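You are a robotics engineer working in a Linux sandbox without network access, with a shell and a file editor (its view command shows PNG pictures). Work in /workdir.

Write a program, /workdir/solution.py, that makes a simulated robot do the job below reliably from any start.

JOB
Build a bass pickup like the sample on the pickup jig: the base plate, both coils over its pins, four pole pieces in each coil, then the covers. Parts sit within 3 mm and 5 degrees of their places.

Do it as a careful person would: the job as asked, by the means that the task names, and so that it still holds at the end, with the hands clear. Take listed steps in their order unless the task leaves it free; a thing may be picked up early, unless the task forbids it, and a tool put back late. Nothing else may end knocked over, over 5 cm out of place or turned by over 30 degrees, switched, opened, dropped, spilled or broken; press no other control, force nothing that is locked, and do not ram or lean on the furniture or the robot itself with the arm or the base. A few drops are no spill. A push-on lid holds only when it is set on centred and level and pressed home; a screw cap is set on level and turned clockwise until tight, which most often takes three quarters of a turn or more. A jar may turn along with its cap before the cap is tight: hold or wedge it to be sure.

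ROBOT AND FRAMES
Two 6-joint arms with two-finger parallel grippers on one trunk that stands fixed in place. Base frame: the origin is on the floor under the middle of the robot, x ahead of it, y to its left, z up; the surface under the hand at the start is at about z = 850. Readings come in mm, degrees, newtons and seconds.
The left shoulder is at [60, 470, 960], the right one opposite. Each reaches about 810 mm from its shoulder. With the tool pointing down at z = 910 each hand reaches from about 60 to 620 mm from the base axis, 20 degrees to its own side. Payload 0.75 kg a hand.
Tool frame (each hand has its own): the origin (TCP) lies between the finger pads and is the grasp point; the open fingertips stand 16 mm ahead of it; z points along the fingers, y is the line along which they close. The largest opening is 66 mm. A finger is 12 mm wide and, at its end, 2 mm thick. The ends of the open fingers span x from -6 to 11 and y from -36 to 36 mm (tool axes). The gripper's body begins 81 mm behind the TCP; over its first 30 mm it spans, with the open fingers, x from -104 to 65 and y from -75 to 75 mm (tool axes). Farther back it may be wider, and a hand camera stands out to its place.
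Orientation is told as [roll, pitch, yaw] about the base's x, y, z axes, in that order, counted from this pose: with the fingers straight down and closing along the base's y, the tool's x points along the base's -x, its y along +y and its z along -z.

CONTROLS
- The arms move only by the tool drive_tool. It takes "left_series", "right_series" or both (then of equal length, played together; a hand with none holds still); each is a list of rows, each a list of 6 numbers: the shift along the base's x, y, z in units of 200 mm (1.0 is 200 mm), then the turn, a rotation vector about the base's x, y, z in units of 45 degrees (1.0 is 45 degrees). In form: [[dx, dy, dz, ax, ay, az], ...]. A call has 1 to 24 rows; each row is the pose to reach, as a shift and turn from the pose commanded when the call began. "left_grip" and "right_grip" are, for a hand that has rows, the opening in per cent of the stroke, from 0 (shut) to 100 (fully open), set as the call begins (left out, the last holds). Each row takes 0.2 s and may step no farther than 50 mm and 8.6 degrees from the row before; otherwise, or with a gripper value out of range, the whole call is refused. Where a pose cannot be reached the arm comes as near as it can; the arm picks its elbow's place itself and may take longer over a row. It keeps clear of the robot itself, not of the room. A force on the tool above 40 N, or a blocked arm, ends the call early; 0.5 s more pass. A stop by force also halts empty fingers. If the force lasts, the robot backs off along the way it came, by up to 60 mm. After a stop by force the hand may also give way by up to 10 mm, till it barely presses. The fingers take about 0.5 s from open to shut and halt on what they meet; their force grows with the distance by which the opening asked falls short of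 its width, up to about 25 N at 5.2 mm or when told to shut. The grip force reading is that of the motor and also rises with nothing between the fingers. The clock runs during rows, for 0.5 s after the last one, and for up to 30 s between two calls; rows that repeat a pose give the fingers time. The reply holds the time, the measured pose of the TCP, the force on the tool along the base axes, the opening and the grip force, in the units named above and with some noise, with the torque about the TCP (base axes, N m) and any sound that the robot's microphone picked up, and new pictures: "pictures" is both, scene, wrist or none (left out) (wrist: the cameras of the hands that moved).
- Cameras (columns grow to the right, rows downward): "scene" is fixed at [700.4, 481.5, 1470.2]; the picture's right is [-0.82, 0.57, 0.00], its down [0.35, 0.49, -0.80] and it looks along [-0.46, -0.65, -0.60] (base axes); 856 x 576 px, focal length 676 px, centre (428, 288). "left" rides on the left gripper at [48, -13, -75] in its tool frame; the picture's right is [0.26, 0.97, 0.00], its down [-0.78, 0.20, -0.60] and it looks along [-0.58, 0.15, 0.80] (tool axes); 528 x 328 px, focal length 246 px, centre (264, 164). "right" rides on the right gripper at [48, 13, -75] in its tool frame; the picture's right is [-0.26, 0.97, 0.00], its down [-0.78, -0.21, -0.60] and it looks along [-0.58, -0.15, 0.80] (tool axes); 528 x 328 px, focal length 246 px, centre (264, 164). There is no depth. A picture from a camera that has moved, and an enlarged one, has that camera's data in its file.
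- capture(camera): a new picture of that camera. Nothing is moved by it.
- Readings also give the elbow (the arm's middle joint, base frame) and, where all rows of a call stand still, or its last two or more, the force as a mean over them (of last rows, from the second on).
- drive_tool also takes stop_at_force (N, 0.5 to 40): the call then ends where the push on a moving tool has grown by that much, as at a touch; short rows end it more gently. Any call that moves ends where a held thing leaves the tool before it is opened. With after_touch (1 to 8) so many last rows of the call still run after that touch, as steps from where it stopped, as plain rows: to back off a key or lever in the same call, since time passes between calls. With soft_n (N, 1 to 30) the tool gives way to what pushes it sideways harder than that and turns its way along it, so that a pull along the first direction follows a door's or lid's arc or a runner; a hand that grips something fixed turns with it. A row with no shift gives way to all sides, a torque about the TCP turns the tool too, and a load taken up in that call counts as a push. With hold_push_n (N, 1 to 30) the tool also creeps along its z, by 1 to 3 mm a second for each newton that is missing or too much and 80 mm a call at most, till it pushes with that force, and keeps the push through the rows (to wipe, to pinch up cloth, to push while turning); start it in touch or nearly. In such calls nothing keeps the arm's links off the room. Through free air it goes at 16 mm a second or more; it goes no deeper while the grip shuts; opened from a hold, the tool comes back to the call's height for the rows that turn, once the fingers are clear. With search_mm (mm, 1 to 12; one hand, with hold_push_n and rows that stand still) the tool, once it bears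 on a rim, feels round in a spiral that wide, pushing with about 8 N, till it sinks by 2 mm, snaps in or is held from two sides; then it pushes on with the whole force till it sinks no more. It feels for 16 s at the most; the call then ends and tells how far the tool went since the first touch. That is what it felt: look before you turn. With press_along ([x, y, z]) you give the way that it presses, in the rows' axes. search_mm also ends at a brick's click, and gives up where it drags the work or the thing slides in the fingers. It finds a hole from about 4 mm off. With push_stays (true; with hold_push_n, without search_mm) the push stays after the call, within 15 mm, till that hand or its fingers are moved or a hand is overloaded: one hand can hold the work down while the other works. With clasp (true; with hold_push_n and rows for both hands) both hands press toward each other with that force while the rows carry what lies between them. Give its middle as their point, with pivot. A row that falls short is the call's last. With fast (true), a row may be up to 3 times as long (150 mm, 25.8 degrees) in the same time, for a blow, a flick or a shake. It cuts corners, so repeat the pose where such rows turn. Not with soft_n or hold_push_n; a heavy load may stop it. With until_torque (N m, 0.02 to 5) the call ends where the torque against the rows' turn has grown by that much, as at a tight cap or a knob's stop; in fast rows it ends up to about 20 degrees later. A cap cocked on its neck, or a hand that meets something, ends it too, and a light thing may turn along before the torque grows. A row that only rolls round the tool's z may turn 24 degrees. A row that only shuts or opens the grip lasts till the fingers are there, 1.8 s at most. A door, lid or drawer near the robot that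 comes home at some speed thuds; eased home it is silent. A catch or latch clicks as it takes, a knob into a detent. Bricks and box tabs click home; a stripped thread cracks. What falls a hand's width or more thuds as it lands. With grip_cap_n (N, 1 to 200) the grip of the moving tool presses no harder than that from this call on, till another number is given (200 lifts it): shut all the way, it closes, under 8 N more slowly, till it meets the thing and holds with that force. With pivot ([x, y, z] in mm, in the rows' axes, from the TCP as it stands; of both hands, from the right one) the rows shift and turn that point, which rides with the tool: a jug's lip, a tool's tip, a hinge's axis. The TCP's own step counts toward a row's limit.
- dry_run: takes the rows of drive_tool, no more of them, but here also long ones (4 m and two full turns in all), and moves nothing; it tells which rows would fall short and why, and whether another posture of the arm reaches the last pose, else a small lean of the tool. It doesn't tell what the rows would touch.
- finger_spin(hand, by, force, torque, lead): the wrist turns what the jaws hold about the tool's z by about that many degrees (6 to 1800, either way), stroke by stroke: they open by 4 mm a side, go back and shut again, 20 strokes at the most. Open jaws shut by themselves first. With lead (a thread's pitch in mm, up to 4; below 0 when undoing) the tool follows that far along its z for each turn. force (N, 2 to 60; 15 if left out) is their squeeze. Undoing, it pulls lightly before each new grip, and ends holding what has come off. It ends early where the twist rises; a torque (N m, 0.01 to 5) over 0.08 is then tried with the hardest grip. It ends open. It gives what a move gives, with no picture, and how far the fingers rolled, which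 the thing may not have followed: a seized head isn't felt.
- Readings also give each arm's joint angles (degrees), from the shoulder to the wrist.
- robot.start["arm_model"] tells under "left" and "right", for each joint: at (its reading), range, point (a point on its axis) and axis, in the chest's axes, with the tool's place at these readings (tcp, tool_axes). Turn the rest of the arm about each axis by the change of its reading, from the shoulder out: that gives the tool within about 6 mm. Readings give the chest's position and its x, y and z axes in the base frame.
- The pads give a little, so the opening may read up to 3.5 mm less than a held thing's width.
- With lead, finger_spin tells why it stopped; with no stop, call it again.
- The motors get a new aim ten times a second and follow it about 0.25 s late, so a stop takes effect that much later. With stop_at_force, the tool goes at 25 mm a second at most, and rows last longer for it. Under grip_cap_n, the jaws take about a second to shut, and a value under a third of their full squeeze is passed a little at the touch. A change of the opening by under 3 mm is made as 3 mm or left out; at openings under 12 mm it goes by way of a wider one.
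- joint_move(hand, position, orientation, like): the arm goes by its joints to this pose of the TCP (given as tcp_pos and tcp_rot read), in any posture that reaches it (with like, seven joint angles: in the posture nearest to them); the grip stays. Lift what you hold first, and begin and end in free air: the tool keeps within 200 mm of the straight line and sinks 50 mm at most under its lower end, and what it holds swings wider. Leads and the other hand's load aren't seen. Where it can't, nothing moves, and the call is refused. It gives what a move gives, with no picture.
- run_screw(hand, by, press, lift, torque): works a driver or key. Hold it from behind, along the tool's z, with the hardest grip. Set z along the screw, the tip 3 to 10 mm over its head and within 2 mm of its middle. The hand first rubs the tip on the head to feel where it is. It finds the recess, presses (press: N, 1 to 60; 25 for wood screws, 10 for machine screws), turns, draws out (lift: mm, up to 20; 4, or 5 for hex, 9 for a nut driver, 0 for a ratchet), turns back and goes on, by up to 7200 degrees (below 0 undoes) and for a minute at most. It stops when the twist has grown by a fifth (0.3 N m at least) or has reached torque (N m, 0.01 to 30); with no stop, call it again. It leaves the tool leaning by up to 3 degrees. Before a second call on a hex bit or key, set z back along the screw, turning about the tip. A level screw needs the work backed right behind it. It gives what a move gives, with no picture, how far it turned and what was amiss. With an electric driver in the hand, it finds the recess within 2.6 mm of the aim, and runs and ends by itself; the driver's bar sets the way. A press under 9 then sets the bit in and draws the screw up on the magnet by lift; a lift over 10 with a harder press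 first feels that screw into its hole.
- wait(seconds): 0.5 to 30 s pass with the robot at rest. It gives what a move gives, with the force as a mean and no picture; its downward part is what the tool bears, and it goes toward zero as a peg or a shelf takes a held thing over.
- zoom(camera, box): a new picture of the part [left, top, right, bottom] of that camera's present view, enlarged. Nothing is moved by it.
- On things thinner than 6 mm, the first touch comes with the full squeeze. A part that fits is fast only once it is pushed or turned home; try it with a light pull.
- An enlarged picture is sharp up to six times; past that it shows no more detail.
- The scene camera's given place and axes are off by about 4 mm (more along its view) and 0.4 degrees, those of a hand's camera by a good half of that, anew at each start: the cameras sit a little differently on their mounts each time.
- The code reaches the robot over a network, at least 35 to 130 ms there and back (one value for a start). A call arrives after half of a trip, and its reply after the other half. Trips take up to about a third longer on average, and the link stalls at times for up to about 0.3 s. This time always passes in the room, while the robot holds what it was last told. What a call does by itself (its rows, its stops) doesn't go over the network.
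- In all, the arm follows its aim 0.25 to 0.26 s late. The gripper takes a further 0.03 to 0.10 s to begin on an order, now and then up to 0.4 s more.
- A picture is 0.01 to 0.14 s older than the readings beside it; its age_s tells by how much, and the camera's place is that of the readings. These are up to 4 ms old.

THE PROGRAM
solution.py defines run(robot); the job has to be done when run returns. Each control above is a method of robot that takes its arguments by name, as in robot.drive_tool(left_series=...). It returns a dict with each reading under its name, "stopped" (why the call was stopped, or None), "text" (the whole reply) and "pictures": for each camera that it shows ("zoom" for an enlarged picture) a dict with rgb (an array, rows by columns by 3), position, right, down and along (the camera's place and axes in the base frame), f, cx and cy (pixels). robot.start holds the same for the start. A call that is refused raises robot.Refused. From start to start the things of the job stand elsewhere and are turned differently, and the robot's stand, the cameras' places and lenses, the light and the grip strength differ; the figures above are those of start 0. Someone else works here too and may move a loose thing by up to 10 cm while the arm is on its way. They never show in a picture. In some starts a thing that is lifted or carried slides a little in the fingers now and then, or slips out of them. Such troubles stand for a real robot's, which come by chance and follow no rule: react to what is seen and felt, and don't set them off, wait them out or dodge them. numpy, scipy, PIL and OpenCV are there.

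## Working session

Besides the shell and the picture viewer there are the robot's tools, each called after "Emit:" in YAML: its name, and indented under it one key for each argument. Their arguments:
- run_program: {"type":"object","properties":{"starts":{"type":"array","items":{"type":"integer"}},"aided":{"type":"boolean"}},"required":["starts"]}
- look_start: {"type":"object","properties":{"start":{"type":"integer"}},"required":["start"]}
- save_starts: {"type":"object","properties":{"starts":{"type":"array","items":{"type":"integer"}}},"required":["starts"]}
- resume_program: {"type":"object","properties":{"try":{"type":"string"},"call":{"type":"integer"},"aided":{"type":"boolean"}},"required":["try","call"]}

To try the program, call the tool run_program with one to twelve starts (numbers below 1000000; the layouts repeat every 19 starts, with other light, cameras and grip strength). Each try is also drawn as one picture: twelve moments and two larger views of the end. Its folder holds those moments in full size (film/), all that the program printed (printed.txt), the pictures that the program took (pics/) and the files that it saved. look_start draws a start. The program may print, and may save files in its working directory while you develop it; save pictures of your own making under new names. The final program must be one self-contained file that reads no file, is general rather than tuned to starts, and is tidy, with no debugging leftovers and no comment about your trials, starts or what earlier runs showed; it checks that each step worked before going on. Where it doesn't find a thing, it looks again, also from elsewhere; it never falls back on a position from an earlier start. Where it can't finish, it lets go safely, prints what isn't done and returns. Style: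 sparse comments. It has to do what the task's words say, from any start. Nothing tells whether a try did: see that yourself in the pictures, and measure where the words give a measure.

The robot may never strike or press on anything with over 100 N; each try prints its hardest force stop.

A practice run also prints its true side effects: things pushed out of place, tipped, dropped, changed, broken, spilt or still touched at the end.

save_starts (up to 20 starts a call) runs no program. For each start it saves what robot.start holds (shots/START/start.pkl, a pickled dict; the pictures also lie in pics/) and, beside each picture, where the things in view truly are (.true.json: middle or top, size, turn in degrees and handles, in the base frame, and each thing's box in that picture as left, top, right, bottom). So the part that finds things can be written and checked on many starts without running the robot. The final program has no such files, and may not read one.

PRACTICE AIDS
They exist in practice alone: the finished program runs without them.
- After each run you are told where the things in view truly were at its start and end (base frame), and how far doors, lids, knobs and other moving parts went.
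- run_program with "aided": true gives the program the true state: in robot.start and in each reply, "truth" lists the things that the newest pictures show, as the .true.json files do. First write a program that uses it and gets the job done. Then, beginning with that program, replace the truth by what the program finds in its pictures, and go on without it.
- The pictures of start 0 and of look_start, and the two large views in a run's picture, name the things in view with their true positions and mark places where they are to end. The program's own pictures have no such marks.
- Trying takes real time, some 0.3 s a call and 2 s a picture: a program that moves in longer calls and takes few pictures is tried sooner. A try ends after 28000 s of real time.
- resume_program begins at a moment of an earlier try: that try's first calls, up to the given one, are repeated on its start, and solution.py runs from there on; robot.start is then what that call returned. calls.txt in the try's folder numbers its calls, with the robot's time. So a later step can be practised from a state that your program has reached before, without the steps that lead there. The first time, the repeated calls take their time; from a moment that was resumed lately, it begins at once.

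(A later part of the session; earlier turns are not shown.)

```bash
cd /workdir; cat src/g_job.py
```

```text
# ---------------------------------------------------------------- the job

# How a thing may sit in the fingers, about the fingertips: as it was picked, after a slide and after a knock.
HELD = spread(0.6, 0.1, 0.5, 0.2, 0.3, 0.2)
SLID = HELD + spread(0.8, 0, 3, 0, 0, 0)
KNOCKED = SLID + spread(0, 0, 0, 2, 7, 0)
MOVED = spread(6, 6, 0, 0, 0, 8)
UNSEATED = spread(1, 1, 3, 3, 3, 1)
JOSTLED = spread(0.3, 0.3, 0, 0, 0, 0.2)
SHIFTS = [(0, 0), (0, 0), (0.9, 0), (-0.9, 0), (0, 0.9), (0, -0.9)]


class Job:
    def __init__(self, robot):
        self.world = World()
        self.scene = Scene(robot, self.world)
        self.arms = [Arm(robot, self.world, side) for side in ('right', 'left')]
        self.planner = Planner(self.world, self.arms)
        self.goals = []
        self.false_spots = []
        self.slants = itertools.cycle((0, 25, -25))

    # ------------------------------------------------------------ looking

    def make_way(self, arm):
        for other in self.arms:
            if other is not arm:
                other.park()

    def survey(self, swing=0.0):
        for arm in self.arms:
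            arm.park(swing)
        return self.scene.panorama(BENCH)

    def view(self, arm, point, turned, distance):
        """Brings the camera to where the point shows beyond the open fingertips, if the arm gets there."""
        outward = unit(np.r_[(point - arm.shoulder)[:2], 0])
        ahead = arm.eye[:3, 3] + distance * unit([-0.33, -0.1 * np.sign(arm.eye[1, 3]), 1])
        for lean in range(0, 50, 5):
            R = turn(np.cross(outward, UP) * lean * DEG) @ turn(UP * (np.arctan2(outward[1], outward[0]) + turned * DEG)) @ DOWN
            hand = pose(R, point - R @ ahead)
            hand = raised(hand, max(0, TABLE + 80 - arm.lowest(hand)))
            if arm.reaches(hand):
                self.make_way(arm)
                arm.travel(hand)
                if arm.width < STROKE - 2:
                    arm.grip(STROKE)
                return arm.knows_fingers or arm.find_fingers()
        return False

    def nearest_arms(self, point):
        return sorted(self.arms, key=lambda arm: norm(point - arm.shoulder))

    def landmarks(self, picture, skip=()):
        """Learns from the larger things in the picture; tells which were seen."""
        order = [t for kind in COUNTS for t in self.world.of_kind(kind) if kind not in ('pole', 'sample', 'rest')]
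        return [t for t in order if t not in skip and norm(t.T[:3, 3] - picture.source.hand[:3, 3]) < 190
                and self.world.see(picture, t)]

    def calibrate(self, arm):
        """Looks at a large thing from three sides, which tells the errors of the arm's joints."""
        seen = 0
        for landmark in [t for kind in ('jig', 'holder', 'plate') for t in self.world.of_kind(kind)]:
            for turned, distance, shift in (0, 190, 0), (-80, 175, 30), (80, 175, -30), (20, 215, 50), (-30, 180, -50):
                point = apply(landmark.T, [shift, 0, 12])
                if seen < 3 and norm((landmark.middle - arm.shoulder)[:2]) < 720 and self.view(arm, point, turned, distance):
                    picture = arm.look()
                    if self.world.see(picture, landmark, spread(3, 3, 0, 0, 0, 1)):
                        self.landmarks(picture, [landmark])
                        detect(self.world, picture, 'sample', square(landmark.middle, 260))
                        seen += 1
        arm.calibrated = seen > 0

    def recheck(self, picture, point, seen):
        """Drops the loose blocks around a point that do not show, as a falling part may have knocked them away."""
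        world = self.world
        for thing in [t for t in world.things if t.kind in BLOCKS and not t.placed and t not in seen]:
            if norm((thing.middle - point)[:2]) < 55 and not world.see(picture, thing, thing.own(MOVED)):
                world.remove(thing)

    def examine(self, kind, point, reach, turned=0):
        """Looks for missing things around a point with a hand's camera; returns the doubtful places."""
        for arm in self.nearest_arms(point) if self.world.lacks(kind) else []:
            if self.view(arm, point, turned, 160 + reach):
                area = square(point, reach + SHAPES[kind].size[0] / 2)
                picture = arm.look(np.array(list(itertools.product(area[:2], area[2:], [TABLE + 10]))), 8)
                seen = self.landmarks(picture)
                if self.world.lost_at is not None and norm((point - self.world.lost_at)[:2]) < 1:
                    self.recheck(picture, point, seen)
                return detect(self.world, picture, kind, area, askew=True)
        return []

    def search(self, kind):
        """Looks for missing things where one was lost, in the fixed camera, and then all over the bench."""
        world, tried, slant = self.world, [], next(self.slants)
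        near = np.r_[(np.mean([t.middle for t in world.things] or [[400, 0, 0]], axis=0)
                      if world.lost_at is None else world.lost_at)[:2], TABLE + 10]

        def follow(hints):
            for point in hints:
                if all(norm(point - other) > 20 for other in tried):
                    tried.append(point)
                    for turned in 0, 70, -70:
                        if not self.examine(kind, point, 25, turned + slant):
                            break

        def on_bench(points, margin):
            bench = self.planner.bench
            return [p for p in points if bench is None or outside(bench, p[None])[0] < margin]

        if world.lost_at is not None:
            follow(self.examine(kind, near, 50, slant - 35)[:1])
        for swing in 0, 50 * DEG:
            if world.lacks(kind):
                picture = self.survey(swing)
                follow(on_bench(detect(world, picture, kind, avoid=self.false_spots), 110)[:4])
                if kind == 'pole':
                    follow(on_bench(detect(world, picture, kind, askew=True, least=np.inf), 110)[:6])
        sweep = on_bench(ground_grid(BENCH, TABLE + 10, 90).reshape(-1, 3), 70)
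        for point in sorted(sweep, key=lambda p: norm(p - near)):
            if world.lost_at is None or norm(point - near) < 100 or not world.loose(kind):
                follow(self.examine(kind, point, 55)[:1])
        world.lost_at = None

    def in_hand(self, arm, picture, knocked):
        """Measures how the thing sits in the fingers, and masks it in the picture."""
        thing, bare = arm.held, picture.masked(np.zeros(picture.mask.shape))

        def outline(at):
            edges = self.world.outline(thing, None, at)
            return edges[~arm.fingers_hide(apply(at, edges[:, :3]))]

        across = np.abs(arm.taken[:3, 1].round())
        pads = pose(np.stack([ALONG, across, np.cross(ALONG, across)], 1), arm.taken[:3, 3])
        fits = [locate(bare, inv(arm.taken @ arm.eye), rebased(S, pads), outline, 0.5) for S in (HELD, SLID, KNOCKED)]
        handicaps = 0, 0.02, 0.03 if thing.kind != 'pole' else 0.06 if knocked else 0.15
        fit = fits[np.argmax([fit.quality - handicap for fit, handicap in zip(fits, handicaps)])]
        if fit.quality > 0.27:
            arm.grasp = inv(arm.eye @ fit.M)
        mask, M = picture.mask.astype(np.uint8), inv(arm.eye) @ inv(arm.grasp)
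        for low, high in zip(thing.shape.low, thing.shape.high):
            fill_outline(mask, picture.pixels(apply(M, list(itertools.product(*zip(low - 0.4, high + 0.4))))))
        return picture.masked(mask)

    def sight(self, arm, goal, knocked=False):
        """One picture of the held part and of what it goes on."""
        points = apply(arm.hand @ inv(arm.grasp), arm.held.shape.corners)
        picture = arm.look(np.vstack([points, goal.parent.corners]), 6) if goal.parent else arm.look(points, 20)
        return self.landmarks(self.in_hand(arm, picture, knocked))

    # ------------------------------------------------------------ handling

    def claim(self, thing, picture):
        """Counts a part as placed if it sits in an open goal, and measures it anew as lying level there."""
        for goal in self.goals:
            if goal.part is None and goal.kind == thing.kind and not thing.placed and goal.holds(thing):
                goal.part, thing.placed = thing, True
                self.world.put(thing, goal.nearest(thing), 2 * JOSTLED, goal.parent)
                self.world.see(picture, thing)
        return thing.placed

    def reach_for(self, arm, thing, hand, opening):
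        """Brings the hand to a pose by a thing, with two looks on the way. False if the thing has to be planned anew."""
        local, before = inv(thing.T) @ hand, thing.corners
        depth = ((thing.corners - hand[:3, 3]) @ (withdrawn(hand, 1) - hand)[:3, 3]).max()
        self.make_way(arm)
        for height, margin, unsure in (36, 22, True), (9, 7, not thing.tumbled):
            arm.travel(withdrawn(thing.T @ local, depth + height))
            if abs(arm.width - opening) > 2:
                arm.grip(opening)
            picture = arm.look(thing.corners, margin)
            if not self.world.see(picture, thing, unsure * thing.own(PROPPED if is_askew(thing.T) else MOVED)):
                self.false_spots.append(thing.middle)
                raise self.world.lose(thing, thing.middle, 'is not where it was', fallen=False)
            shifted = norm(thing.corners - before, axis=1).max() > 3
            if self.claim(thing, picture) or (shifted and self.planner.strain(arm, thing.T @ local, opening, thing) > BRUSHING):
                return False
        hand = thing.T @ local
        arm.settle(withdrawn(hand, depth + 2), 0.7, 2)
        if not arm.lower(hand):
            raise Mishap(f'something is in the way of the {thing.kind}')
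        arm.settle(hand, 0.6, 2)
        return True

    def dislodge(self, thing, arm, hand, stroke):
        """Pushes a part along with the fingertips, in short steps and only while it gives way."""
        if self.reach_for(arm, thing, hand, 0):
            start = arm.hand
            for share in np.linspace(0.2, 1, 5):
                hand = pose(p=share * stroke) @ start
                arm.move(hand, free=False)
                if arm.offset(hand)[0] > 3.5:
                    break
            arm.move(pose(p=-3 * unit(stroke)) @ arm.hand, free=False)
            arm.rise(35)
            self.world.forget(thing, thing.middle + share * stroke)

    def pick(self, arm, thing, goal):
        _, grasp, source, opening = self.planner.plan(arm, thing, goal, thing.T)
        local = inv(thing.T) @ source
        if not self.reach_for(arm, thing, source @ grasp, opening):
            return False
        arm.grip(0)
        thing.T = thing.T @ local
        arm.held, arm.taken = thing, inv(thing.T) @ arm.hand
        arm.taken[:3, 3] += grasp[:3, 1] * (grasp[:3, 1] @ (grasp - arm.taken)[:3, 3])
        arm.grasp = arm.taken
        self.world.remove(thing)
        arm.check_hold()
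        arm.rise(26)
        return True

    def jostle(self):
        for goal in self.goals:
            if goal.part and goal.kind != 'pole':
                self.world.loosen(goal.part, JOSTLED)

    def insert(self, arm, goal, hand_at):
        """Lines the part up and tries it lightly, a little to each side in turn, till it goes in."""
        for attempt, shift in enumerate(SHIFTS):
            arm.move(hand_at(goal.entry + 7, shift))
            arm.settle(hand_at(goal.entry + 3, shift), 0.5, 2)
            self.sight(arm, goal, knocked=attempt % 2 == 1)
            arm.settle(hand_at(goal.entry + 2.5, shift), 0.4, 4)
            end = goal.drop(arm.grasp) - 0.4
            home = arm.lower(hand_at(max(goal.entry - 3, end), shift)) and arm.lower(hand_at(end, shift))
            self.jostle()
            if home:
                return
            arm.rise(hand_at(goal.entry + 9)[2, 3] - arm.hand[2, 3])
        raise Mishap(f'the {goal.kind} does not go home')

    def confirm(self, arm, thing, goal):
        """Looks at a part that was let go, from a second side if need be."""
        slack = thing.own(UNSEATED if goal.parent else MOVED / 4)
        for again in False, True:
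            if not again or self.view(arm, thing.middle, 60, 170):
                picture = arm.look(np.vstack([thing.corners, (goal.parent or thing).corners]), 10)
                self.landmarks(picture, [thing])
                if self.world.see(picture, thing, slack):
                    return self.claim(thing, picture)
        raise self.world.lose(thing, thing.middle, 'is not where it was put')

    def press(self, arm, thing, hand):
        """Pushes down, with the fingertips, a part that has stopped short of its place."""
        arm.travel(raised(hand, 25))
        arm.grip(0 if thing.kind == 'pole' else 16)
        arm.settle(raised(hand, 14), 0.6, 3)
        arm.lower(raised(hand, -1))
        arm.rise(24)
        arm.grip(WIDTHS[thing.kind] + 12)
        self.world.loosen(thing, UNSEATED)

    def approach(self, arm, goal):
        """Brings the held part over its goal and looks at both; tells which way round it is to go."""
        for back, height in (0, 16), (30, 16), (0, 45):
            costs = self.planner.aims(arm, arm.held, goal, arm.grasp)
            if np.isinf(min(costs)):
                raise Mishap(f'the {goal.kind} cannot be put there as it is held')
            way = np.argmin(costs)
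            hand = raised(goal.options()[way] @ arm.grasp, goal.entry + height)
            arm.travel(pose(p=back * unit(hand[:3, 0] * [1, 1, 0])) @ hand)
            seen = self.sight(arm, goal) or goal.parent is None
            if seen and np.isfinite(self.planner.aims(arm, arm.held, goal, arm.grasp)[way]):
                return way
        raise Mishap(f'the place for the {goal.kind} is not to be seen')

    def deliver(self, arm, goal):
        way = self.approach(arm, goal)
        local = inv(goal.T) @ goal.options()[way]

        def hand_at(height, shift=(0, 0)):
            return raised(goal.T @ flat(*shift, 0) @ local @ arm.grasp, height)

        if arm.offset(hand_at(0))[0] > 6:
            arm.travel(hand_at(goal.entry + 16))
        if goal.parent:
            self.insert(arm, goal, hand_at)
        else:
            arm.settle(hand_at(4), 1.0, 2)
            arm.lower(hand_at(-1.2))
        arm.move(raised(arm.hand, -0.2), free=False)

    def place(self, arm, goal):
        thing = arm.held
        tumbled = thing.tumbled or is_tumbled(goal.kind, goal.T)
        try:
            self.deliver(arm, goal)
        except Loss:
            # A part that leaves the fingers right over its goal may well have fallen into it.
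            if norm((arm.hand @ inv(arm.grasp) - goal.T)[:2, 3]) > 5:
                raise
        arm.held, thing.T = None, arm.hand @ inv(arm.grasp)
        arm.grip(span(goal.kind, arm.taken) + 7)
        self.world.put(thing, goal.nearest(thing), 2 * JOSTLED if goal.parent else MOVED / 16, goal.parent)
        arm.rise(24)
        if tumbled:
            arm.rise(20)
            self.world.forget(thing, thing.middle)
        elif not self.confirm(arm, thing, goal) and goal.parent:
            aside, above = goal.miss(thing)
            if aside < 2 and 0 < above < goal.entry - 1:
                self.press(arm, thing, goal.nearest(thing) @ pose(arm.grasp[:3, :3], thing.shape.size[2] * UP))
                self.confirm(arm, thing, goal)
            if not thing.placed:
                raise Mishap(f'the {goal.kind} does not sit in its place')

    def set_aside(self, arm):
        for spot in self.planner.free_spots(arm.held, [arm], 3) if arm.held and not arm.held.tumbled else []:
            if min(self.planner.aims(arm, arm.held, spot, arm.grasp)) < BRUSHING:
                return self.place(arm, spot)

    def let_go(self, arm):
        """Puts what the hand still holds back where it came from, and lifts the hand clear."""
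        thing = arm.held
        if thing:
            arm.travel(raised(thing.T @ arm.taken, 20))
            arm.settle(raised(thing.T @ arm.taken, 8))
            arm.lower(thing.T @ arm.taken)
            arm.held = None
            self.world.put(thing, thing.T, MOVED / 16)
        if thing or arm.lowest(arm.hand) < self.world.carry - 25:
            arm.grip(max(arm.width + 6, 14))
            arm.rise(30)

    def clear_hands(self):
        for arm, step in itertools.product(self.arms, (self.set_aside, self.let_go)):
            try:
                step(arm)
            except Mishap as mishap:
                print('While letting go:', mishap)

    def advance(self, goal):
        """One move of a loose part toward the goal."""
        world = self.world

        def in_the_way(thing):
            return thing.tumbled or world.of_kind('jig')[0].distance((thing.middle * [1, 1, 0] + TABLE * UP)[None])[0] < 10

        if world.lost_at is not None or not world.loose(goal.kind):
            self.search(goal.kind)
            self.planner.chart()
        best = np.inf, None, None, None
        for thing in sorted(world.loose(goal.kind), key=lambda t: (not in_the_way(t), t.failures, norm(t.middle - goal.T[:3, 3]))):
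            if best[0] > 9:
                cost, arm, stop = self.planner.route(thing, goal)
                best = min(best, (cost - 100 * in_the_way(thing), arm, stop, thing), key=lambda route: route[0])
        _, arm, stop, thing = best
        if thing is None:
            for thing in world.loose(goal.kind):
                push = self.planner.shove(thing)
                if push:
                    return self.dislodge(thing, *push)
                world.forget(thing, thing.middle, fallen=False)
            raise Mishap(f'no {goal.kind} is within reach')
        try:
            if self.pick(arm, thing, stop):
                self.place(arm, stop)
        except Mishap:
            thing.failures += 1
            raise

    def fill(self, goals):
        """Works till each goal holds a part, and returns the parts."""
        self.goals += [goal for goal in goals if goal not in self.goals]
        mishaps = 0
        for _ in range(4 * len(goals) + 12):
            goal = next((goal for goal in goals if goal.part is None), None)
            if goal is None:
                return [goal.part for goal in goals]
            try:
                self.advance(goal)
            except Mishap as mishap:
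                mishaps += 1
                if mishaps > 5 + len(goals):
                    raise
                print('Trying again:', mishap)
                self.clear_hands()
                if any(arm.held for arm in self.arms):
                    raise
        raise Mishap(f'a {goals[0].kind} does not get to its place')

    def prepare(self):
        world, picture = self.world, self.survey()
        for kind in 'jig', 'sample', 'holder', 'plate', 'rest':
            detect(world, picture, kind, least=0.36 if kind == 'sample' else 0.42)
        self.search('jig')
        if world.lacks('jig'):
            raise Mishap('the jig is not to be found')
        for arm in reversed(self.arms):
            self.calibrate(arm)
        self.arms[:] = [arm for arm in self.arms if arm.calibrated]
        for kind in 'cover', 'coil', 'pole':
            detect(world, picture, kind, least=0.36 if kind == 'pole' else 0.42)
        self.planner.chart(picture)
        for kind in 'holder', 'plate', 'cover', 'coil', 'pole':
            self.search(kind)
        self.planner.chart()

    def review(self, goals):
        """A last look, after which parts that are seen out of place count as loose again."""
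        jig = self.world.of_kind('jig')[0]
        for arm in self.nearest_arms(jig.middle):
            if self.view(arm, jig.middle, 0, 200):
                picture = arm.look(jig.corners, 10)
                self.world.see(picture, jig)
                for goal in goals:
                    if self.world.see(picture, goal.part, UNSEATED) and not goal.holds(goal.part):
                        goal.part.placed, goal.part = False, None
                return

    def build(self):
        self.prepare()
        plate, = self.fill([Goal('plate', flat(0, 0, 20), self.world.of_kind('jig')[0])])
        coils = self.fill([Goal('coil', flat(30 * s, -17 * s, 3), plate) for s in SIDES])
        self.fill([Goal('pole', flat(x, 0, 0), coil) for coil in coils for x in BORES])
        covers = [Goal('cover', np.eye(4), coil) for coil in coils]
        self.fill(covers)
        self.review(covers)
        self.fill(covers)

    def finish(self):
        self.clear_hands()
        for arm in self.arms:
            try:
                arm.park()
            except Mishap as mishap:
                print('While parking:', mishap)
        for kind in GRIPS:
            missing = COUNTS[kind] - sum(goal.kind == kind and goal.part is not None for goal in self.goals)
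            if missing:
                print(f'Not done: {missing} of {COUNTS[kind]} {kind} parts are not in place.')


def run(robot):
    job = Job(robot)
    try:
        job.build()
    except Mishap as mishap:
        print('Stopped:', mishap)
    job.finish()
```

```bash
cd /workdir; cat src/f_plan.py
```

```text
# ---------------------------------------------------------------- planning

# Where the fingertips may go in the thing's frame, best first.
GRIPS = {'plate': [(28, -17, -3.0), (40, -17, -3.0), (28, -17, 0.3)],
         'coil': [(0, 0, 5.0), (0, 0, 9.0), (18, 0, 8.0), (-18, 0, 8.0)],
         'cover': [(0, 0, 6.5), (0, 0, 11.0), (20, 0, 10.0), (-20, 0, 10.0)],
         'pole': [(0, 0, 8.5), (0, 0, 12.0), (0, 0, 15.0)]}
# How far a part goes over or into what takes it.
ENTRY = {'plate': 8.5, 'coil': 6.0, 'cover': 14.0, 'pole': 14.0}
# The cost of a pose in which the hand would just brush something; it is never planned.
BRUSHING = 50.0
HALF_TURN = [np.eye(4), flat(0, 0, 0, np.pi)]
ALL_ROUND = [flat(0, 0, 0, yaw) for yaw in np.arange(0, 2 * np.pi, np.pi / 12)]
UPSIDE_DOWN = pose(turn([np.pi, 0, 0]), 19 * UP)


def turning_grasps(size, up, then):
    """Grasps of a block that has one side up, and is to have that or a neighbouring side up."""
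    ahead = then if up @ then == 0 else UP if up[0] else ALONG
    frame = pose(np.stack([ahead, np.cross(up, ahead), up], 1), UP * size[2] / 2)
    length, width, height = np.abs(size @ frame[:3, :3]) / 2
    if up @ then < 0 or width > 20:
        return []
    if up @ then == 0:
        ways = [([max(half - (depth if half > 20 else 9), 0) for half in (length, 0, height)], lean, abs(lean - 45) / 10 + 30 / depth)
                for depth in (20, 10) for lean in (45, 38, 52, 32, 58)]
    else:
        ways = [((x * length, 0, height - depth), lean, 3 * abs(x) + 12 / depth + abs(lean) / 6)
                for x in (0, 0.55, -0.55) for depth in (9, 5) for lean in (0, 20, -20)]
    return sorted([(frame @ pose(turn([0, lean * DEG, 0]) @ DOWN, point) @ S, cost)
                   for point, lean, cost in ways for S in HALF_TURN], key=lambda grasp: grasp[1])


def grasps(kind, source, target):
    """Poses of the hand in the thing's frame, each with its cost, cheapest first."""
    if is_tumbled(kind, source) or is_tumbled(kind, target):
        return turning_grasps(SHAPES[kind].size, top_side(source), top_side(target))
    if is_lying(target):
        return [(pose(turn([0, lean * DEG, 0]) @ DOWN, (-2.0 * np.sign(lean), 0, 9.5)), abs(abs(lean) - 90) / 6)
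                for lean in (90, -90, 78, -78, 102, -102)]
    found = []
    leans = (-40, 50, 40, -50) if is_lying(source) else (0, -6, 6, -12, 12, -18, 18, -24, 24, -30, 30)
    for (rank, point), lean in itertools.product(enumerate(GRIPS[kind]), leans):
        R = turn([0, lean * DEG, 0]) @ DOWN
        shift = np.array([10, 0, 5]) * abs(R[0, 2]) * (kind == 'plate')
        found.append((pose(R, point + shift), min(abs(lean), 30) / 6 + 1.2 * rank))
    return sorted(found, key=lambda grasp: grasp[1])


def twins(kind, T):
    """The poses that are the same as T for a thing of this kind."""
    if kind != 'pole':
        return [T @ S for S in HALF_TURN] if top_side(T)[2] else [T]
    ends = [T, T @ UPSIDE_DOWN]
    if is_lying(T):
        level = unit(np.cross(UP, T[:3, 2]))
        return [pose(np.stack([np.cross(s * level, E[:3, 2]), s * level, E[:3, 2]], 1), E[:3, 3]) for E in ends for s in SIDES]
    return [ends[int(T[2, 2] < 0)] @ S for S in ALL_ROUND]


def stances(kind, side):
    """Poses of a part that rests above the origin with the given side up, turned all ways."""
    size = SHAPES[kind].size
    R = np.stack([np.roll(side, 1), np.cross(side, np.roll(side, 1)), side])
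    return [S @ pose(R, UP * abs(size @ side) / 2 - R[:, 2] * size[2] / 2) for S in ALL_ROUND[::3]]


def outside(hull, X):
    return (X[:, :2] @ hull.equations[:, :2].T + hull.equations[:, 2]).max(1)


class Goal:
    """Where a part has to go: on a parent thing, or on a free spot of the table."""

    def __init__(self, kind, local, parent=None):
        self.kind, self.local, self.parent = kind, local, parent
        self.entry = ENTRY[kind] if parent else 0.0
        self.part = None

    @property
    def T(self):
        return self.parent.T @ self.local if self.parent else self.local

    def options(self):
        return [self.T @ S for S in HALF_TURN] if self.parent else twins(self.kind, self.T)

    def drop(self, grasp):
        """How far above its place a part is let go, as the fingers cannot follow it into a bore."""
        if self.kind != 'pole':
            return 0.0
        return max(0.0, self.entry + 2 - apply(grasp, finger_section(8, 0))[:, 2].min()) * bool(self.parent)

    def nearest(self, thing):
        return max(self.options(), key=lambda T: np.sum(T[:3, :3] * thing.T[:3, :3]))

    def miss(self, thing):
        """How far the top of a part is beside and above where it belongs; a tilt counts as far as it lifts the part."""
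        top = thing.shape.corners[1::2] * ([0, 0, 1] if self.kind == 'pole' else 1)
        miss = apply(thing.T, top) - apply(self.nearest(thing), top)
        return norm(miss[:, :2], axis=1).max(), min(miss[:, 2].max(), 2 * miss[:, 2].mean())

    def holds(self, thing):
        aside, above = self.miss(thing)
        return aside < 2.5 and -6 < above < 2.2


class Planner:
    def __init__(self, world, arms):
        self.world, self.arms = world, arms
        self.outlines = np.zeros((0, 2))
        self.bench = self.charted = self.roughness = None

    def chart(self, picture=None):
        """Only the table between the things found is taken as known, and as free where it looks bare."""
        self.outlines = np.vstack([self.outlines] + [t.corners[:, :2] for t in self.world.things])
        self.bench = ConvexHull(self.outlines)
        self.charted = ConvexHull(np.vstack([self.outlines] + [arm.shoulder[:2] for arm in self.arms]))
        if picture:
            uv = picture.pixels(apply(inv(picture.source.T), ground_grid(BENCH, TABLE, 2)))
            edges = cv2.morphologyEx(sample(picture.soft(1.5), uv), cv2.MORPH_GRADIENT, np.ones((3, 3))).max(2)
            self.roughness = cv2.dilate(np.where(picture.shows(uv), np.minimum(edges, 60), 40), np.ones((15, 15)))

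    def strain(self, arm, hand, width, thing):
        """The cost of having the hand at a pose; infinite if it cannot be there."""
        if not (arm.reaches(hand) and arm.reaches(raised(hand, 30))):
            return np.inf
        fingers, body = (apply(hand, points) for points in hand_points(width))
        points = np.vstack([fingers, body - 6 * UP])
        points = points[points[:, 2] < TABLE + 65]
        gap = min(self.world.clearance(points, [thing]) - 0.8, points[:, 2].min(initial=np.inf) - TABLE + 0.6,
                  45 - outside(self.charted, points).max(initial=0))
        if gap < 0:
            return BRUSHING - gap if gap > -2 else np.inf
        tightness = max(0.0, 12 / (self.world.clearance(points + 5 * UP, [thing]) + 0.5) - 1.8)
        return tightness + 0.1 * abs(arm.joints(hand)[5]) + 3 * abs(hand[2, 1]) + max(0, norm(arm.wrist(hand)) - 560) / 15

    def aims(self, arm, thing, goal, grasp):
        """The cost of putting the held thing into each of the goal's equal poses."""
        hands = [raised(T @ grasp, goal.drop(grasp)) for T in goal.options()]
        return [self.strain(arm, hand, span(thing.kind, grasp) + 6, thing)
                + max(0, norm(arm.wrist(hand)) - 540) / 12 * bool(goal.parent) for hand in hands]

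    def plan(self, arm, thing, goal, T):
        """Cost, grasp, pose meant and opening for the best way to take the thing from T to the goal."""
        best, bound, sources = (np.inf, None, None, None), BRUSHING, twins(thing.kind, T)
        if max(norm((place[:3, 3] - arm.shoulder)[:2]) for place in (T, goal.T)) > 780:
            return best
        for grasp, cost in grasps(thing.kind, T, goal.T):
            cost *= 1.0 if goal.parent else 0.4
            for opening, penalty in (span(thing.kind, grasp) + 12, 0), (span(thing.kind, grasp) + 6, 1.5):
                if cost + penalty < bound:
                    strains = [self.strain(arm, source @ grasp, opening, thing) for source in sources]
                    total = cost + penalty + min(strains)
                    if total < bound:
                        total += min(self.aims(arm, thing, goal, grasp))
                    if total < bound:
                        best, bound = (total, grasp, sources[np.argmin(strains)], opening), total
        return best

    def free_spots(self, thing, arms, count):
        """Places on the table with room for the thing, best first for the given arms."""
        jig, (length, width, _) = self.world.of_kind('jig')[0], thing.shape.size
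        grid, roughness = ground_grid(BENCH, TABLE + 2, 8).reshape(-1, 3), self.roughness[::4, ::4].ravel()
        others = [t for t in self.world.things if t is not thing]
        gap = np.min([[t.distance(X) for t in others] + [8 - outside(self.bench, X)]
                      for X in (grid + k * (length - width) * jig.T[:3, 0] for k in (-0.5, 0, 0.5))], axis=(0, 1))
        room = 0.7 * width + 10
        cost = 150 / np.maximum(gap - room + 8, 1) + norm(grid - jig.middle, axis=1) / 80 + roughness / 15
        for arm in arms:
            cost += np.maximum(0, norm((grid - arm.shoulder)[:, :2], axis=1) - 540) / 10
        spots = [raised(rest.T, REST_HEIGHT) for rest in self.world.of_kind('rest') if thing.kind == 'plate']
        for k in np.argsort(cost):
            if len(spots) < count and gap[k] > room and all(norm(grid[k] - T[:3, 3]) > 50 for T in spots):
                spots.append(flat(*grid[k, :2], TABLE, yaw_of(jig.T)))
        return [Goal(thing.kind, T) for T in spots]

    def route(self, thing, goal):
        """Cost, arm and goal of the next move: straight to the goal, or to a spot where it can be taken better."""
        best = np.inf, None, None
        for arm in [] if thing.tumbled or (thing.kind == 'pole' and not thing.upright) else self.arms:
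            best = min(best, (self.plan(arm, thing, goal, thing.T)[0], arm, goal), key=lambda route: route[0])
        for first, second in itertools.product(self.arms, repeat=2) if best[0] > 5 else []:
            for spot in self.free_spots(thing, (first, second), 4):
                cost = 3 + self.plan(second, thing, goal, spot.T)[0] if best[0] > 6 else np.inf
                if cost < best[0]:
                    best = min(best, (cost + self.plan(first, thing, spot, thing.T)[0], first, spot), key=lambda route: route[0])
        return self.turn_over(thing) if np.isinf(best[0]) else best

    def turn_over(self, thing):
        """A route that puts a fallen part down where and how it can be righted; a block goes by way of its end."""
        ladder, upright = [], [np.eye(4)]
        on_end, side = stances(thing.kind, ALONG) + stances(thing.kind, -ALONG), top_side(thing.T)
        if thing.kind in BLOCKS and side[0]:
            ladder = [(stances(thing.kind, UP), upright), (on_end, upright)]
        elif thing.kind in BLOCKS:
            ladder = [(on_end, stances(thing.kind, UP)[:4]), (stances(thing.kind, side), on_end[::2])]
        elif thing.kind == 'pole' and is_lying(thing.T):
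            ladder = [(stances('pole', ALONG), upright)]
        for (now, later), first, second in itertools.product(ladder, self.arms, self.arms):
            for spot, stance in itertools.product(self.free_spots(thing, (first, second), 3), now):
                laid = Goal(thing.kind, spot.T @ stance)
                roomy = self.world.clearance(Thing(thing.kind, laid.T).body, [thing]) > 8
                cost = self.plan(first, thing, laid, thing.T)[0] if roomy else np.inf
                if cost < BRUSHING and any(self.plan(second, thing, Goal(thing.kind, spot.T @ T), laid.T)[0] < 8 for T in later):
                    return 10 + cost, first, laid
        return np.inf, None, None

    def shove(self, thing):
        """An arm, a pose of its hand and a stroke that push a hemmed-in part lengthwise toward the open."""
        length, body = thing.T[:3, 2 if thing.kind == 'pole' else 0], thing.body
        wall = min((t for t in self.world.things if t is not thing), key=lambda t: t.distance(body).min())
        axes = [axis for axis in (length, *wall.T[:3, :2].T) if abs(axis @ length) > 0.9 and abs(axis[2]) < 0.6]
        for distance, axis, sign in itertools.product((25, 50, 90, 130, 170), axes, SIDES):
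            way = sign * unit(axis * [1, 1, 0])
            gaps = [self.world.clearance(body + way * d, [thing]) for d in np.linspace(0, distance, 6)]
            if min(gaps) < -4 or gaps[-1] < 6 or outside(self.bench, thing.middle[None] + way * distance)[0] > 10:
                continue
            stroke = way * (min(distance, 35) + 5)
            behind = thing.middle - way * (10 + ((thing.middle - body) @ way).max())
            for arm, dz, roll, S in itertools.product(self.arms, (-2.5, 3), (0, 20, -20), HALF_TURN):
                hand = flat(*behind + dz * UP, np.arctan2(way[1], way[0])) @ S @ pose(turn(ALONG * roll * DEG) @ DOWN)
                if all(self.strain(arm, pose(p=k * stroke) @ hand, 0, thing) < BRUSHING for k in (0, 0.3, 0.6, 1)):
                    return arm, hand, stroke
        return None
```

```bash
cd /workdir; cat src/c_world.py; cat src/z_dbg.py; cat w/exp_inject2.py
```

```text
# ---------------------------------------------------------------- what is known

COUNTS = {'jig': 1, 'sample': 1, 'holder': 1, 'plate': 1, 'rest': 1, 'cover': 2, 'coil': 2, 'pole': 8}
LOOK_NOISE = spread(0.08, 0.08, 0.1, 0.08, 0.08, 0.06)
RESTING = spread(0.001, 0.001, 0.15, 0.08, 0.08, 0.001)


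class Thing:
    def __init__(self, kind, T):
        self.kind, self.shape, self.T = kind, SHAPES[kind], T
        self.grain, self.enough, self.faintest = (0.5, 20, 0.22) if kind == 'pole' else (1.0, 35, 0.35)
        self.slot = None
        self.placed = False
        self.failures = 0

    @property
    def middle(self):
        return apply(self.T, UP * self.shape.size[2] / 2)

    @property
    def corners(self):
        return apply(self.T, self.shape.corners)

    @property
    def body(self):
        grid = itertools.product(np.linspace(-0.5, 0.5, 9), np.linspace(-0.5, 0.5, 5), np.linspace(0, 1, 5))
        return apply(self.T, list(grid) * self.shape.size)

    @property
    def upright(self):
        return (abs(self.T[2, 2]) if self.kind == 'pole' else self.T[2, 2]) > 0.99

    @property
    def tumbled(self):
        return is_tumbled(self.kind, self.T)

    def levelled(self):
        """The pose turned about the middle till a side is level."""
        R = Rotation.align_vectors([UP], [self.T[:3, :3] @ top_side(self.T)])[0].as_matrix()
        return pose(R, self.middle - R @ self.middle) @ self.T

    def nudge(self, step):
        self.T = self.T @ twist(step)

    def own(self, S):
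        """A covariance in the base's axes, as one in the thing's frame; a pole piece has no spin."""
        free = np.diag([1, 1, 1, 1, 1, self.kind != 'pole'])
        return free @ rebased(S, inv(self.T) @ pose(p=self.middle)) @ free

    def distance(self, X):
        return self.shape.distance((X - self.T[:3, 3]) @ self.T[:3, :3])


class World:
    """The filter. Its members are things and cameras, each with a slot of error states."""

    def __init__(self):
        self.P = np.zeros((0, 0))
        self.members = []
        self.clues = []
        self.falls = []
        self.lost_at = None

    @property
    def things(self):
        return [m for m in self.members if isinstance(m, Thing)]

    @property
    def carry(self):
        """The height at which things pass over all the others."""
        return max([TABLE + 68] + [t.corners[:, 2].max() + 12 for t in self.things if t.tumbled])

    def of_kind(self, kind):
        return [t for t in self.things if t.kind == kind]

    def loose(self, kind):
        return [t for t in self.of_kind(kind) if not t.placed]

    def lacks(self, kind):
        return len(self.of_kind(kind)) < COUNTS[kind]

    def add(self, member, cov):
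        member.slot = np.arange(len(self.P), len(self.P) + len(cov))
        self.P = np.pad(self.P, (0, len(cov)))
        self.members.append(member)
        self.loosen(member, cov)
        return member

    def remove(self, member):
        if member in self.members:
            self.members.remove(member)
            keep = np.delete(np.arange(len(self.P)), member.slot)
            self.P = self.P[np.ix_(keep, keep)]
            for other in self.members:
                other.slot = np.searchsorted(keep, other.slot)

    def put(self, thing, T, play, base=None):
        """Enters a thing anew, as resting at a pose; on a base, it shares the base's errors."""
        self.remove(thing)
        thing.T = T
        self.add(thing, thing.own(RESTING + play))
        if base:
            link = np.eye(len(self.P))
            link[np.ix_(thing.slot, base.slot)] = adjoint(inv(T) @ base.T)
            self.P = link @ self.P @ link.T

    def forget(self, thing, point, fallen=True):
        """Drops what is known of a thing, which is then looked for around the point."""
        self.remove(thing)
        self.clues.clear()
        self.falls += [point[:2]] * fallen
        self.lost_at = point

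    def lose(self, thing, point, why, fallen=True):
        self.forget(thing, point, fallen)
        return Loss(f'the {thing.kind} {why}')

    def loosen(self, member, cov):
        self.P[np.ix_(member.slot, member.slot)] += cov

    def outline(self, thing, camera, M):
        """The edges of a thing that the camera can see when the thing has the pose M in its frame."""
        eye = inv(M)[:3, 3]
        edges = thing.shape.all_in_view(eye) if thing.kind in BLOCKS and not thing.upright else thing.shape.in_view(eye)
        for other in self.things if camera is not None else []:
            if other is not thing and norm(other.T[:3, 3] - (camera @ M)[:3, 3]) < 200:
                into = inv(other.T) @ thing.T
                edges = edges[~other.shape.hides(apply(inv(other.T), camera[:3, 3]), apply(into, edges[:, :3]))]
        return edges

    def predict(self, source, thing):
        camera, moves = source.camera()
        J = np.zeros((6, len(self.P)))
        J[:, source.slot] = -adjoint(inv(thing.T)) @ moves
        J[:, thing.slot] = np.eye(6)
        return inv(camera) @ thing.T, J

    def fit(self, picture, thing, M, S):
        camera = picture.source.camera()[0]
        fit = locate(picture, M, S, lambda at: self.outline(thing, camera, at), thing.grain)
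        if thing.kind == 'pole' and is_lying(thing.T) and fit.seen:
            across = unit(np.cross(fit.M[:3, 2], fit.M[:3, 3]))
            fit.quality += 0.5 * gleam(picture, fit.M, np.outer((-2.5, -1.2, 0, 1.2, 2.5), across)[:, None]).max()
        return fit

    def match(self, picture, thing, slack=0.0):
        """Looks for a thing where it is expected, with the given further uncertainty."""
        M, J = self.predict(picture.source, thing)
        S = J @ self.P @ J.T + LOOK_NOISE + slack
        fit = self.fit(picture, thing, M, S)
        miss = untwist(inv(M) @ fit.M)
        fit.surprise = miss @ np.linalg.solve(S - slack, miss)
        return fit

    def update(self, source, thing, fit):
        total = np.zeros(len(self.P))
        for _ in range(3):
            M, J = self.predict(source, thing)
            PJ = self.P @ J.T
            damp = inv(np.eye(6) + fit.H @ (J @ PJ + LOOK_NOISE))
            step = PJ @ damp @ (fit.b - fit.H @ (untwist(inv(fit.M) @ M) - J @ total)) - total
            total += step
            for member in self.members:
                member.nudge(step[member.slot])
        self.P -= PJ @ damp @ fit.H @ PJ.T
        self.P = (self.P + self.P.T) / 2

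    def see(self, picture, thing, slack=0.0):
        """Matches a thing and learns from it. With slack, the thing may have moved by that much."""
        fit, doubtful = self.match(picture, thing), np.any(slack)
        if doubtful and not (convincing(thing, fit, 0.2) and fit.surprise < 30):
            wider = self.match(picture, thing, slack)
            if convincing(thing, wider, 0.12) and (wider.quality > fit.quality + 0.06 or fit.surprise >= 30):
                self.loosen(thing, slack)
                fit, fit.surprise = wider, 0.0
        if not convincing(thing, fit, 0.07 * doubtful) or fit.surprise > 60:
            return False
        self.update(picture.source, thing, fit)
        return True

    def clearance(self, X, ignore=()):
        """The least distance of the points from the things, up to 30 mm."""
        low, high = X.min(0), X.max(0)
        near = [t for t in self.things if t not in ignore
                and np.maximum(low - t.T[:3, 3], t.T[:3, 3] - high).max() < 30 + 0.7 * t.shape.size.max()]
        return min([30.0] + [t.distance(X).min() for t in near])


def convincing(thing, fit, margin=0.0):
    return fit.quality > thing.faintest + margin + 0.01 * max(0, thing.enough - fit.seen)


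def camera_of(shot):
    u, _, vt = np.linalg.svd(np.stack([shot['right'], shot['down'], shot['along']], 1))
    return pose(u @ vt, shot['position'])


class Scene:
    """The fixed camera."""

    def __init__(self, robot, world):
        self.robot, self.T = robot, camera_of(robot.start['pictures']['scene'])
        world.add(self, spread(4, 4, 9, 0.4, 0.4, 0.4))

    def camera(self):
        return self.T, adjoint(self.T)

    def nudge(self, step):
        self.T = self.T @ twist(step)

    def panorama(self, area, scale=3):
        """The whole view, made sharp by enlarged pictures where it shows the area."""
        whole = Picture.of(self.robot.capture(camera='scene')['pictures']['scene'], self)
        rgb = cv2.resize(whole.rgb, None, fx=scale, fy=scale, interpolation=cv2.INTER_CUBIC).astype(np.float32)
        centre = (whole.centre + 0.5) * scale - 0.5
        wanted = whole.pixels(apply(inv(self.T), ground_grid(area, TABLE + 10, 15)).reshape(-1, 3))
        tile = whole.size // scale
        for cell in itertools.product(range(scale), repeat=2):
            corner = tile * cell
            if ((wanted > corner) & (wanted < corner + tile)).all(1).any():
                box = [int(v) for v in (*corner, *(corner + tile))]
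                part = Picture.of(self.robot.zoom(camera='scene', box=box)['pictures']['zoom'], self)
                ratio = scale * whole.f / part.f
                shift = centre - ratio * part.centre - corner * scale
                window = np.s_[box[1] * scale:box[3] * scale, box[0] * scale:box[2] * scale]
                sharp = cv2.warpAffine(part.rgb.astype(np.float32), np.c_[np.eye(2) * ratio, shift],
                                       rgb[window].shape[1::-1], borderMode=cv2.BORDER_REPLICATE)
                rgb[window] = sharp + cv2.GaussianBlur(rgb[window] - sharp, (0, 0), 10)
        return Picture(np.clip(rgb, 0, 255).astype(np.uint8), whole.f * scale, centre, self)


# ======== development logging (not part of the final program)
import pickle, time, traceback
np.set_printoptions(precision=2, suppress=True, linewidth=220)
_plain_run = run
_S = dict(n=0, t=0.0, log=[], lines=[], pic=None, truth=None, fits=[], sight=[])
def P(*a):
    _S['lines'].append('[%d %.0fs] ' % (_S['n'], _S['t']) + ' '.join(str(x) for x in a))
class _Spy:
    def __init__(s, robot):
        s._r = robot; s.start = robot.start; s.Refused = robot.Refused
        _S['log'].append(('start', {}, s._strip(robot.start)))
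    def _strip(s, r):
        d = {k: v for k, v in r.items() if k not in ('pictures', 'text')}
        d['cams'] = {k: {a: b for a, b in v.items() if a != 'rgb'} for k, v in (r.get('pictures') or {}).items()}
        return d
    def __getattr__(s, name):
        def call(**kw):
            try: r = getattr(s._r, name)(**kw)
            except s.Refused as e:
                _S['log'].append((name, kw, dict(refused=str(e)))); P('REFUSED', name, kw, e); raise
            _S['n'] += 1; _S['t'] = r.get('t', _S['t']) or _S['t']
            _S['log'].append((name, kw, s._strip(r)))
            if r.get('stopped'): P('STOPPED', name, r['stopped'])
            for l in r.get('text', '').split('\n'):
                if 'sound' in l.lower() or 'heard' in l.lower(): P('SOUND', l)
            if r.get('truth'): _S['truth'] = r['truth']
            return r
        return call
def _wrap(cls, name, before=None, after=None):
    f = getattr(cls, name) if isinstance(cls, type) else cls[name]
    def g(*a, **k):
        if before: before(*a, **k)
        r = f(*a, **k)
        if after: after(r, *a, **k)
        return r
    if isinstance(cls, type): setattr(cls, name, g)
    else: cls[name] = g
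def _fmt(T): return '%s yaw %.1f tilt %.1f' % (T[:3, 3].round(1), yaw_of(T) / DEG, np.arccos(np.clip(T[2, 2], -1, 1)) / DEG)
def _flush():
    if _S['pic'] is not None and _S.get('draw', True): cv2.imwrite('v%04d.jpg' % _S['pic'][0], _S['pic'][1], [1, 88])
    _S['pic'] = None
def _newpic(p, *a, **k):
    _flush(); im = p.rgb[:, :, ::-1].copy(); k = 2 if im.shape[1] < 1000 else 1
    edge = cv2.morphologyEx(p.mask.astype(np.uint8), cv2.MORPH_GRADIENT, np.ones((2, 2), np.uint8)) > 0; im[edge] = (255, 128, 0)
    _S['pic'] = [_S['n'], cv2.resize(im, None, fx=k, fy=k, interpolation=cv2.INTER_CUBIC), p, k]
def _overlay(fit, picture, prior, S, outline, step):
    _S['fit'] = fit; _S['fits'] = _S['fits'][-3:] + [fit]
    if _S['pic'] is None or picture.f != _S['pic'][2].f or fit.H is None: return
    n, im, p, k = _S['pic']
    if k == 1 and fit.quality < 0.3: return
    _, uv, _ = p.project(fit.M, outline(fit.M))
    for u in uv[picture.shows(uv)]:
        cv2.circle(im, tuple(int(v) for v in ((u + .5) * k - .5) * 16), 20, (0, 255, 0) if fit.quality > 0.3 else (0, 0, 255), -1, cv2.LINE_AA, 4)
_wrap(Arm, 'look', after=_newpic); _wrap(Scene, 'panorama', after=_newpic); _wrap(globals(), 'locate', after=_overlay)
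def _matched(fit, w, picture, thing, slack=0.0):
    if fit.seen:
        M, J = w.predict(picture.source, thing); x = untwist(inv(M) @ fit.M)
        P('   match', thing.kind + ('+' if np.any(slack) else ''), 'q %.2f n %d chi %.0f' % (fit.quality, fit.seen, fit.surprise), x[:3].round(1), (x[3:] / DEG).round(1))
_wrap(World, 'match', after=_matched)
_wrap(Arm, 'find_fingers', after=lambda r, a: P('fingers', a.side, r, 'q %.2f' % _S['fit'].quality, a.eye[:3, 3]))
def _force(a): return _S['log'][-1][2].get(a.side + '_force')
_wrap(Arm, 'move', after=lambda r, a, h, free=True: P('      move', a.side[0], h[:3, 3].round(1), 'miss', (a.hand - h)[:3, 3].round(1), 'off %.1f' % a.offset(h)[0], 'F', _force(a), 'w', a.width))
_wrap(Arm, 'lower', after=lambda r, a, h: r or P('    BLOCKED', np.round(a.offset(h), 1), a.push))
_wrap(Arm, 'grip', after=lambda r, a, w: P('    grip', a.side[0], w, '->', r))
def _errs(a): e = a.errors; return '%s off %s sag %s mount %s %s lead %s' % (a.side, e[:6] / DEG, e[6:9] / DEG, e[9:12], e[12:15] / DEG, (a.learned / DEG).ravel())
_wrap(Job, 'calibrate', after=lambda r, j, a: P('calibrated', a.calibrated, _errs(a)))
_wrap(Job, 'prepare', after=lambda r, j: [P('known', t.kind, _fmt(t.T)) for t in j.world.things])
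_wrap(Planner, 'route', after=lambda r, j, t, g: P('ROUTE', t.kind, _fmt(t.T), 'cost %.1f' % r[0], *([r[1].side, 'goal' if r[2] is g else 'spot', _fmt(r[2].T)] if r[1] else [])))
_wrap(Job, 'pick', after=lambda r, j, a, t, g: P('picked', _fmt(a.grasp)) if r else P('NOT PICKED'))
def _held(r, j, a, p, k):
    f = _S['fits'][-3:]; o = [untwist(a.taken @ a.eye @ x.M @ pose(p=a.taken[:3, 3]) ) for x in f]
    P('   in hand q %.2f %.2f %.2f n %d' % (f[0].quality, f[1].quality, f[2].quality, f[0].seen), 'change', (a.grasp - a.taken)[:3, 3].round(1), (untwist(a.grasp @ inv(a.taken))[3:] / DEG).round(1), 'wide', (-o[2][3:] / DEG).round(1))
_wrap(Job, 'in_hand', after=_held)
_wrap(Job, 'confirm', after=lambda r, j, a, t, g: P('PLACED' if r else 'SET DOWN' if not g.parent else 'NOT SEATED', t.kind, np.round(g.miss(t), 2)))
_wrap(Job, 'dislodge', before=lambda j, t, a, h, s: P('SHOVE', t.kind, _fmt(t.T), a.side, _fmt(h), s))
_wrap(Job, 'press', before=lambda *a: P('PRESS'))
_wrap(Job, 'search', before=lambda j, k: j.world.lacks(k) and P('SEARCH', k, j.world.lost_at))
_wrap(Job, 'examine', before=lambda j, k, p, r, t=0: j.world.lacks(k) and P('EXAMINE', k, p.round(), r, t))
_wrap(Job, 'review', after=lambda r, j, gs: P('REVIEW', [g.part and np.round(g.miss(g.part), 1) for g in j.goals]))
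_wrap(Sighting, '__init__', after=lambda r, s, *a: _S['sight'].append(s))
def _detected(r, w, p, k, *a, **kw):
    S = sorted(_S['sight'], key=lambda s: -s.merit); _S['sight'] = []
    if S: P('  detect', k, ' '.join('%s(%d,%d,%d t%d)%.2f' % ('*' * (s.thing in w.things), *(s.thing.middle - [0, 0, 850]), np.arccos(np.clip(s.thing.T[2, 2], -1, 1)) / DEG, s.merit) for s in S[:len(w.of_kind(k)) * (p.source.__class__ is Scene) + 4]), 'hints', len(r))
_wrap(globals(), 'detect', after=_detected)
_wrap(Job, '__init__', after=lambda r, j, *a: _S.update(job=j))
_wrap(Mishap, '__init__', before=lambda m, *a: P('MISHAP', *a))
def run(robot):
    t0 = time.process_time()
    try: _plain_run(_Spy(robot))
    except Exception: P(traceback.format_exc()); print(traceback.format_exc()[-600:])
    for a in _S['job'].arms: P('end', _errs(a))
    P('cpu %.0f' % (time.process_time() - t0)); _flush()
    open('trace.txt', 'w').write('\n'.join(_S['lines']) + '\n'); pickle.dump(_S['log'], open('log.pkl', 'wb'))


class _Abort(Exception): pass
_left = dict(plate=['path'], coil=['path', 'wall'], cover=['path'], pole=['path', 'path']); _rng = {}
_approach = Job.approach
def _inject(job, arm, goal):
    rng = _rng.setdefault(0, np.random.default_rng(int(abs(job.arms[0].q.sum()) * 1e6)))
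    k = goal.kind
    if goal.parent and _left[k] and (k != 'plate' or rng.random() < 0.6):
        how = _left[k].pop(0); now = arm.hand @ inv(arm.grasp); hand = None
        if how == 'path':
            s = rng.uniform(0, 1) ** 1.5 if k != 'plate' else rng.uniform(0.2, 0.7)
            hand = pose(p=(goal.T - now)[:3, 3] * [s, s, 0] + UP * (TABLE + 68 - now[2, 3])) @ arm.hand
        else:
            for _ in range(80):
                t = job.world.of_kind(rng.choice(['jig', 'holder']))[0]
                T = t.T @ flat(rng.uniform(-60, 60), rng.choice([-1, 1]) * (t.shape.size[1] / 2 + 12 + 1.5), 13, rng.choice([0, np.pi]))
                h = T @ arm.grasp
                if job.planner.strain(arm, h, 30, None) < 20 and outside(job.planner.bench, T[None, :3, 3])[0] < -20 and job.world.clearance(Thing(k, raised(T, -13)).body) > 0:
                    hand = h; break
        if hand is not None and arm.reaches(hand):
            arm.travel(raised(hand, 10)); arm.settle(hand)
            P('DROP', k, how, hand[:3, 3].round())
            try: arm.grip(arm.width + 6)
            finally:
                arm.robot.wait(seconds=1.5)
                if sum(l.count('thud') for l in _S['lines'][-5:]) > 1: raise _Abort('fell off')
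    _left['plate'] = []
    return _approach(job, arm, goal)
Job.approach = _inject
def _build(job):
    job.prepare()
    plate, = job.fill([Goal('plate', flat(0, 0, 20), job.world.of_kind('jig')[0])])
    coils = job.fill([Goal('coil', flat(30 * s, -17 * s, 3), plate) for s in SIDES])
    job.fill([Goal('pole', flat(x, 0, 0), coil) for coil in coils for x in BORES][:8 if _S.get('all') else 2])
    job.fill([Goal('cover', np.eye(4), coil) for coil in coils][:1])
Job.build = _build
def _true(r, j, k, p, *a):
    if j.world.lost_at is not None and _S['truth']:
        t = [t for t in _S['truth'] if k in t['name'] and 'rest' not in t['name'] and 'holder' not in t['name']]
        if t: t = min(t, key=lambda t: norm((p - t['centre'])[:2])); P('  TRUE', t['centre'], 'yaw', t['yaw'], 'tilt', t['tilt'])
_wrap(Job, 'examine', after=_true)
```

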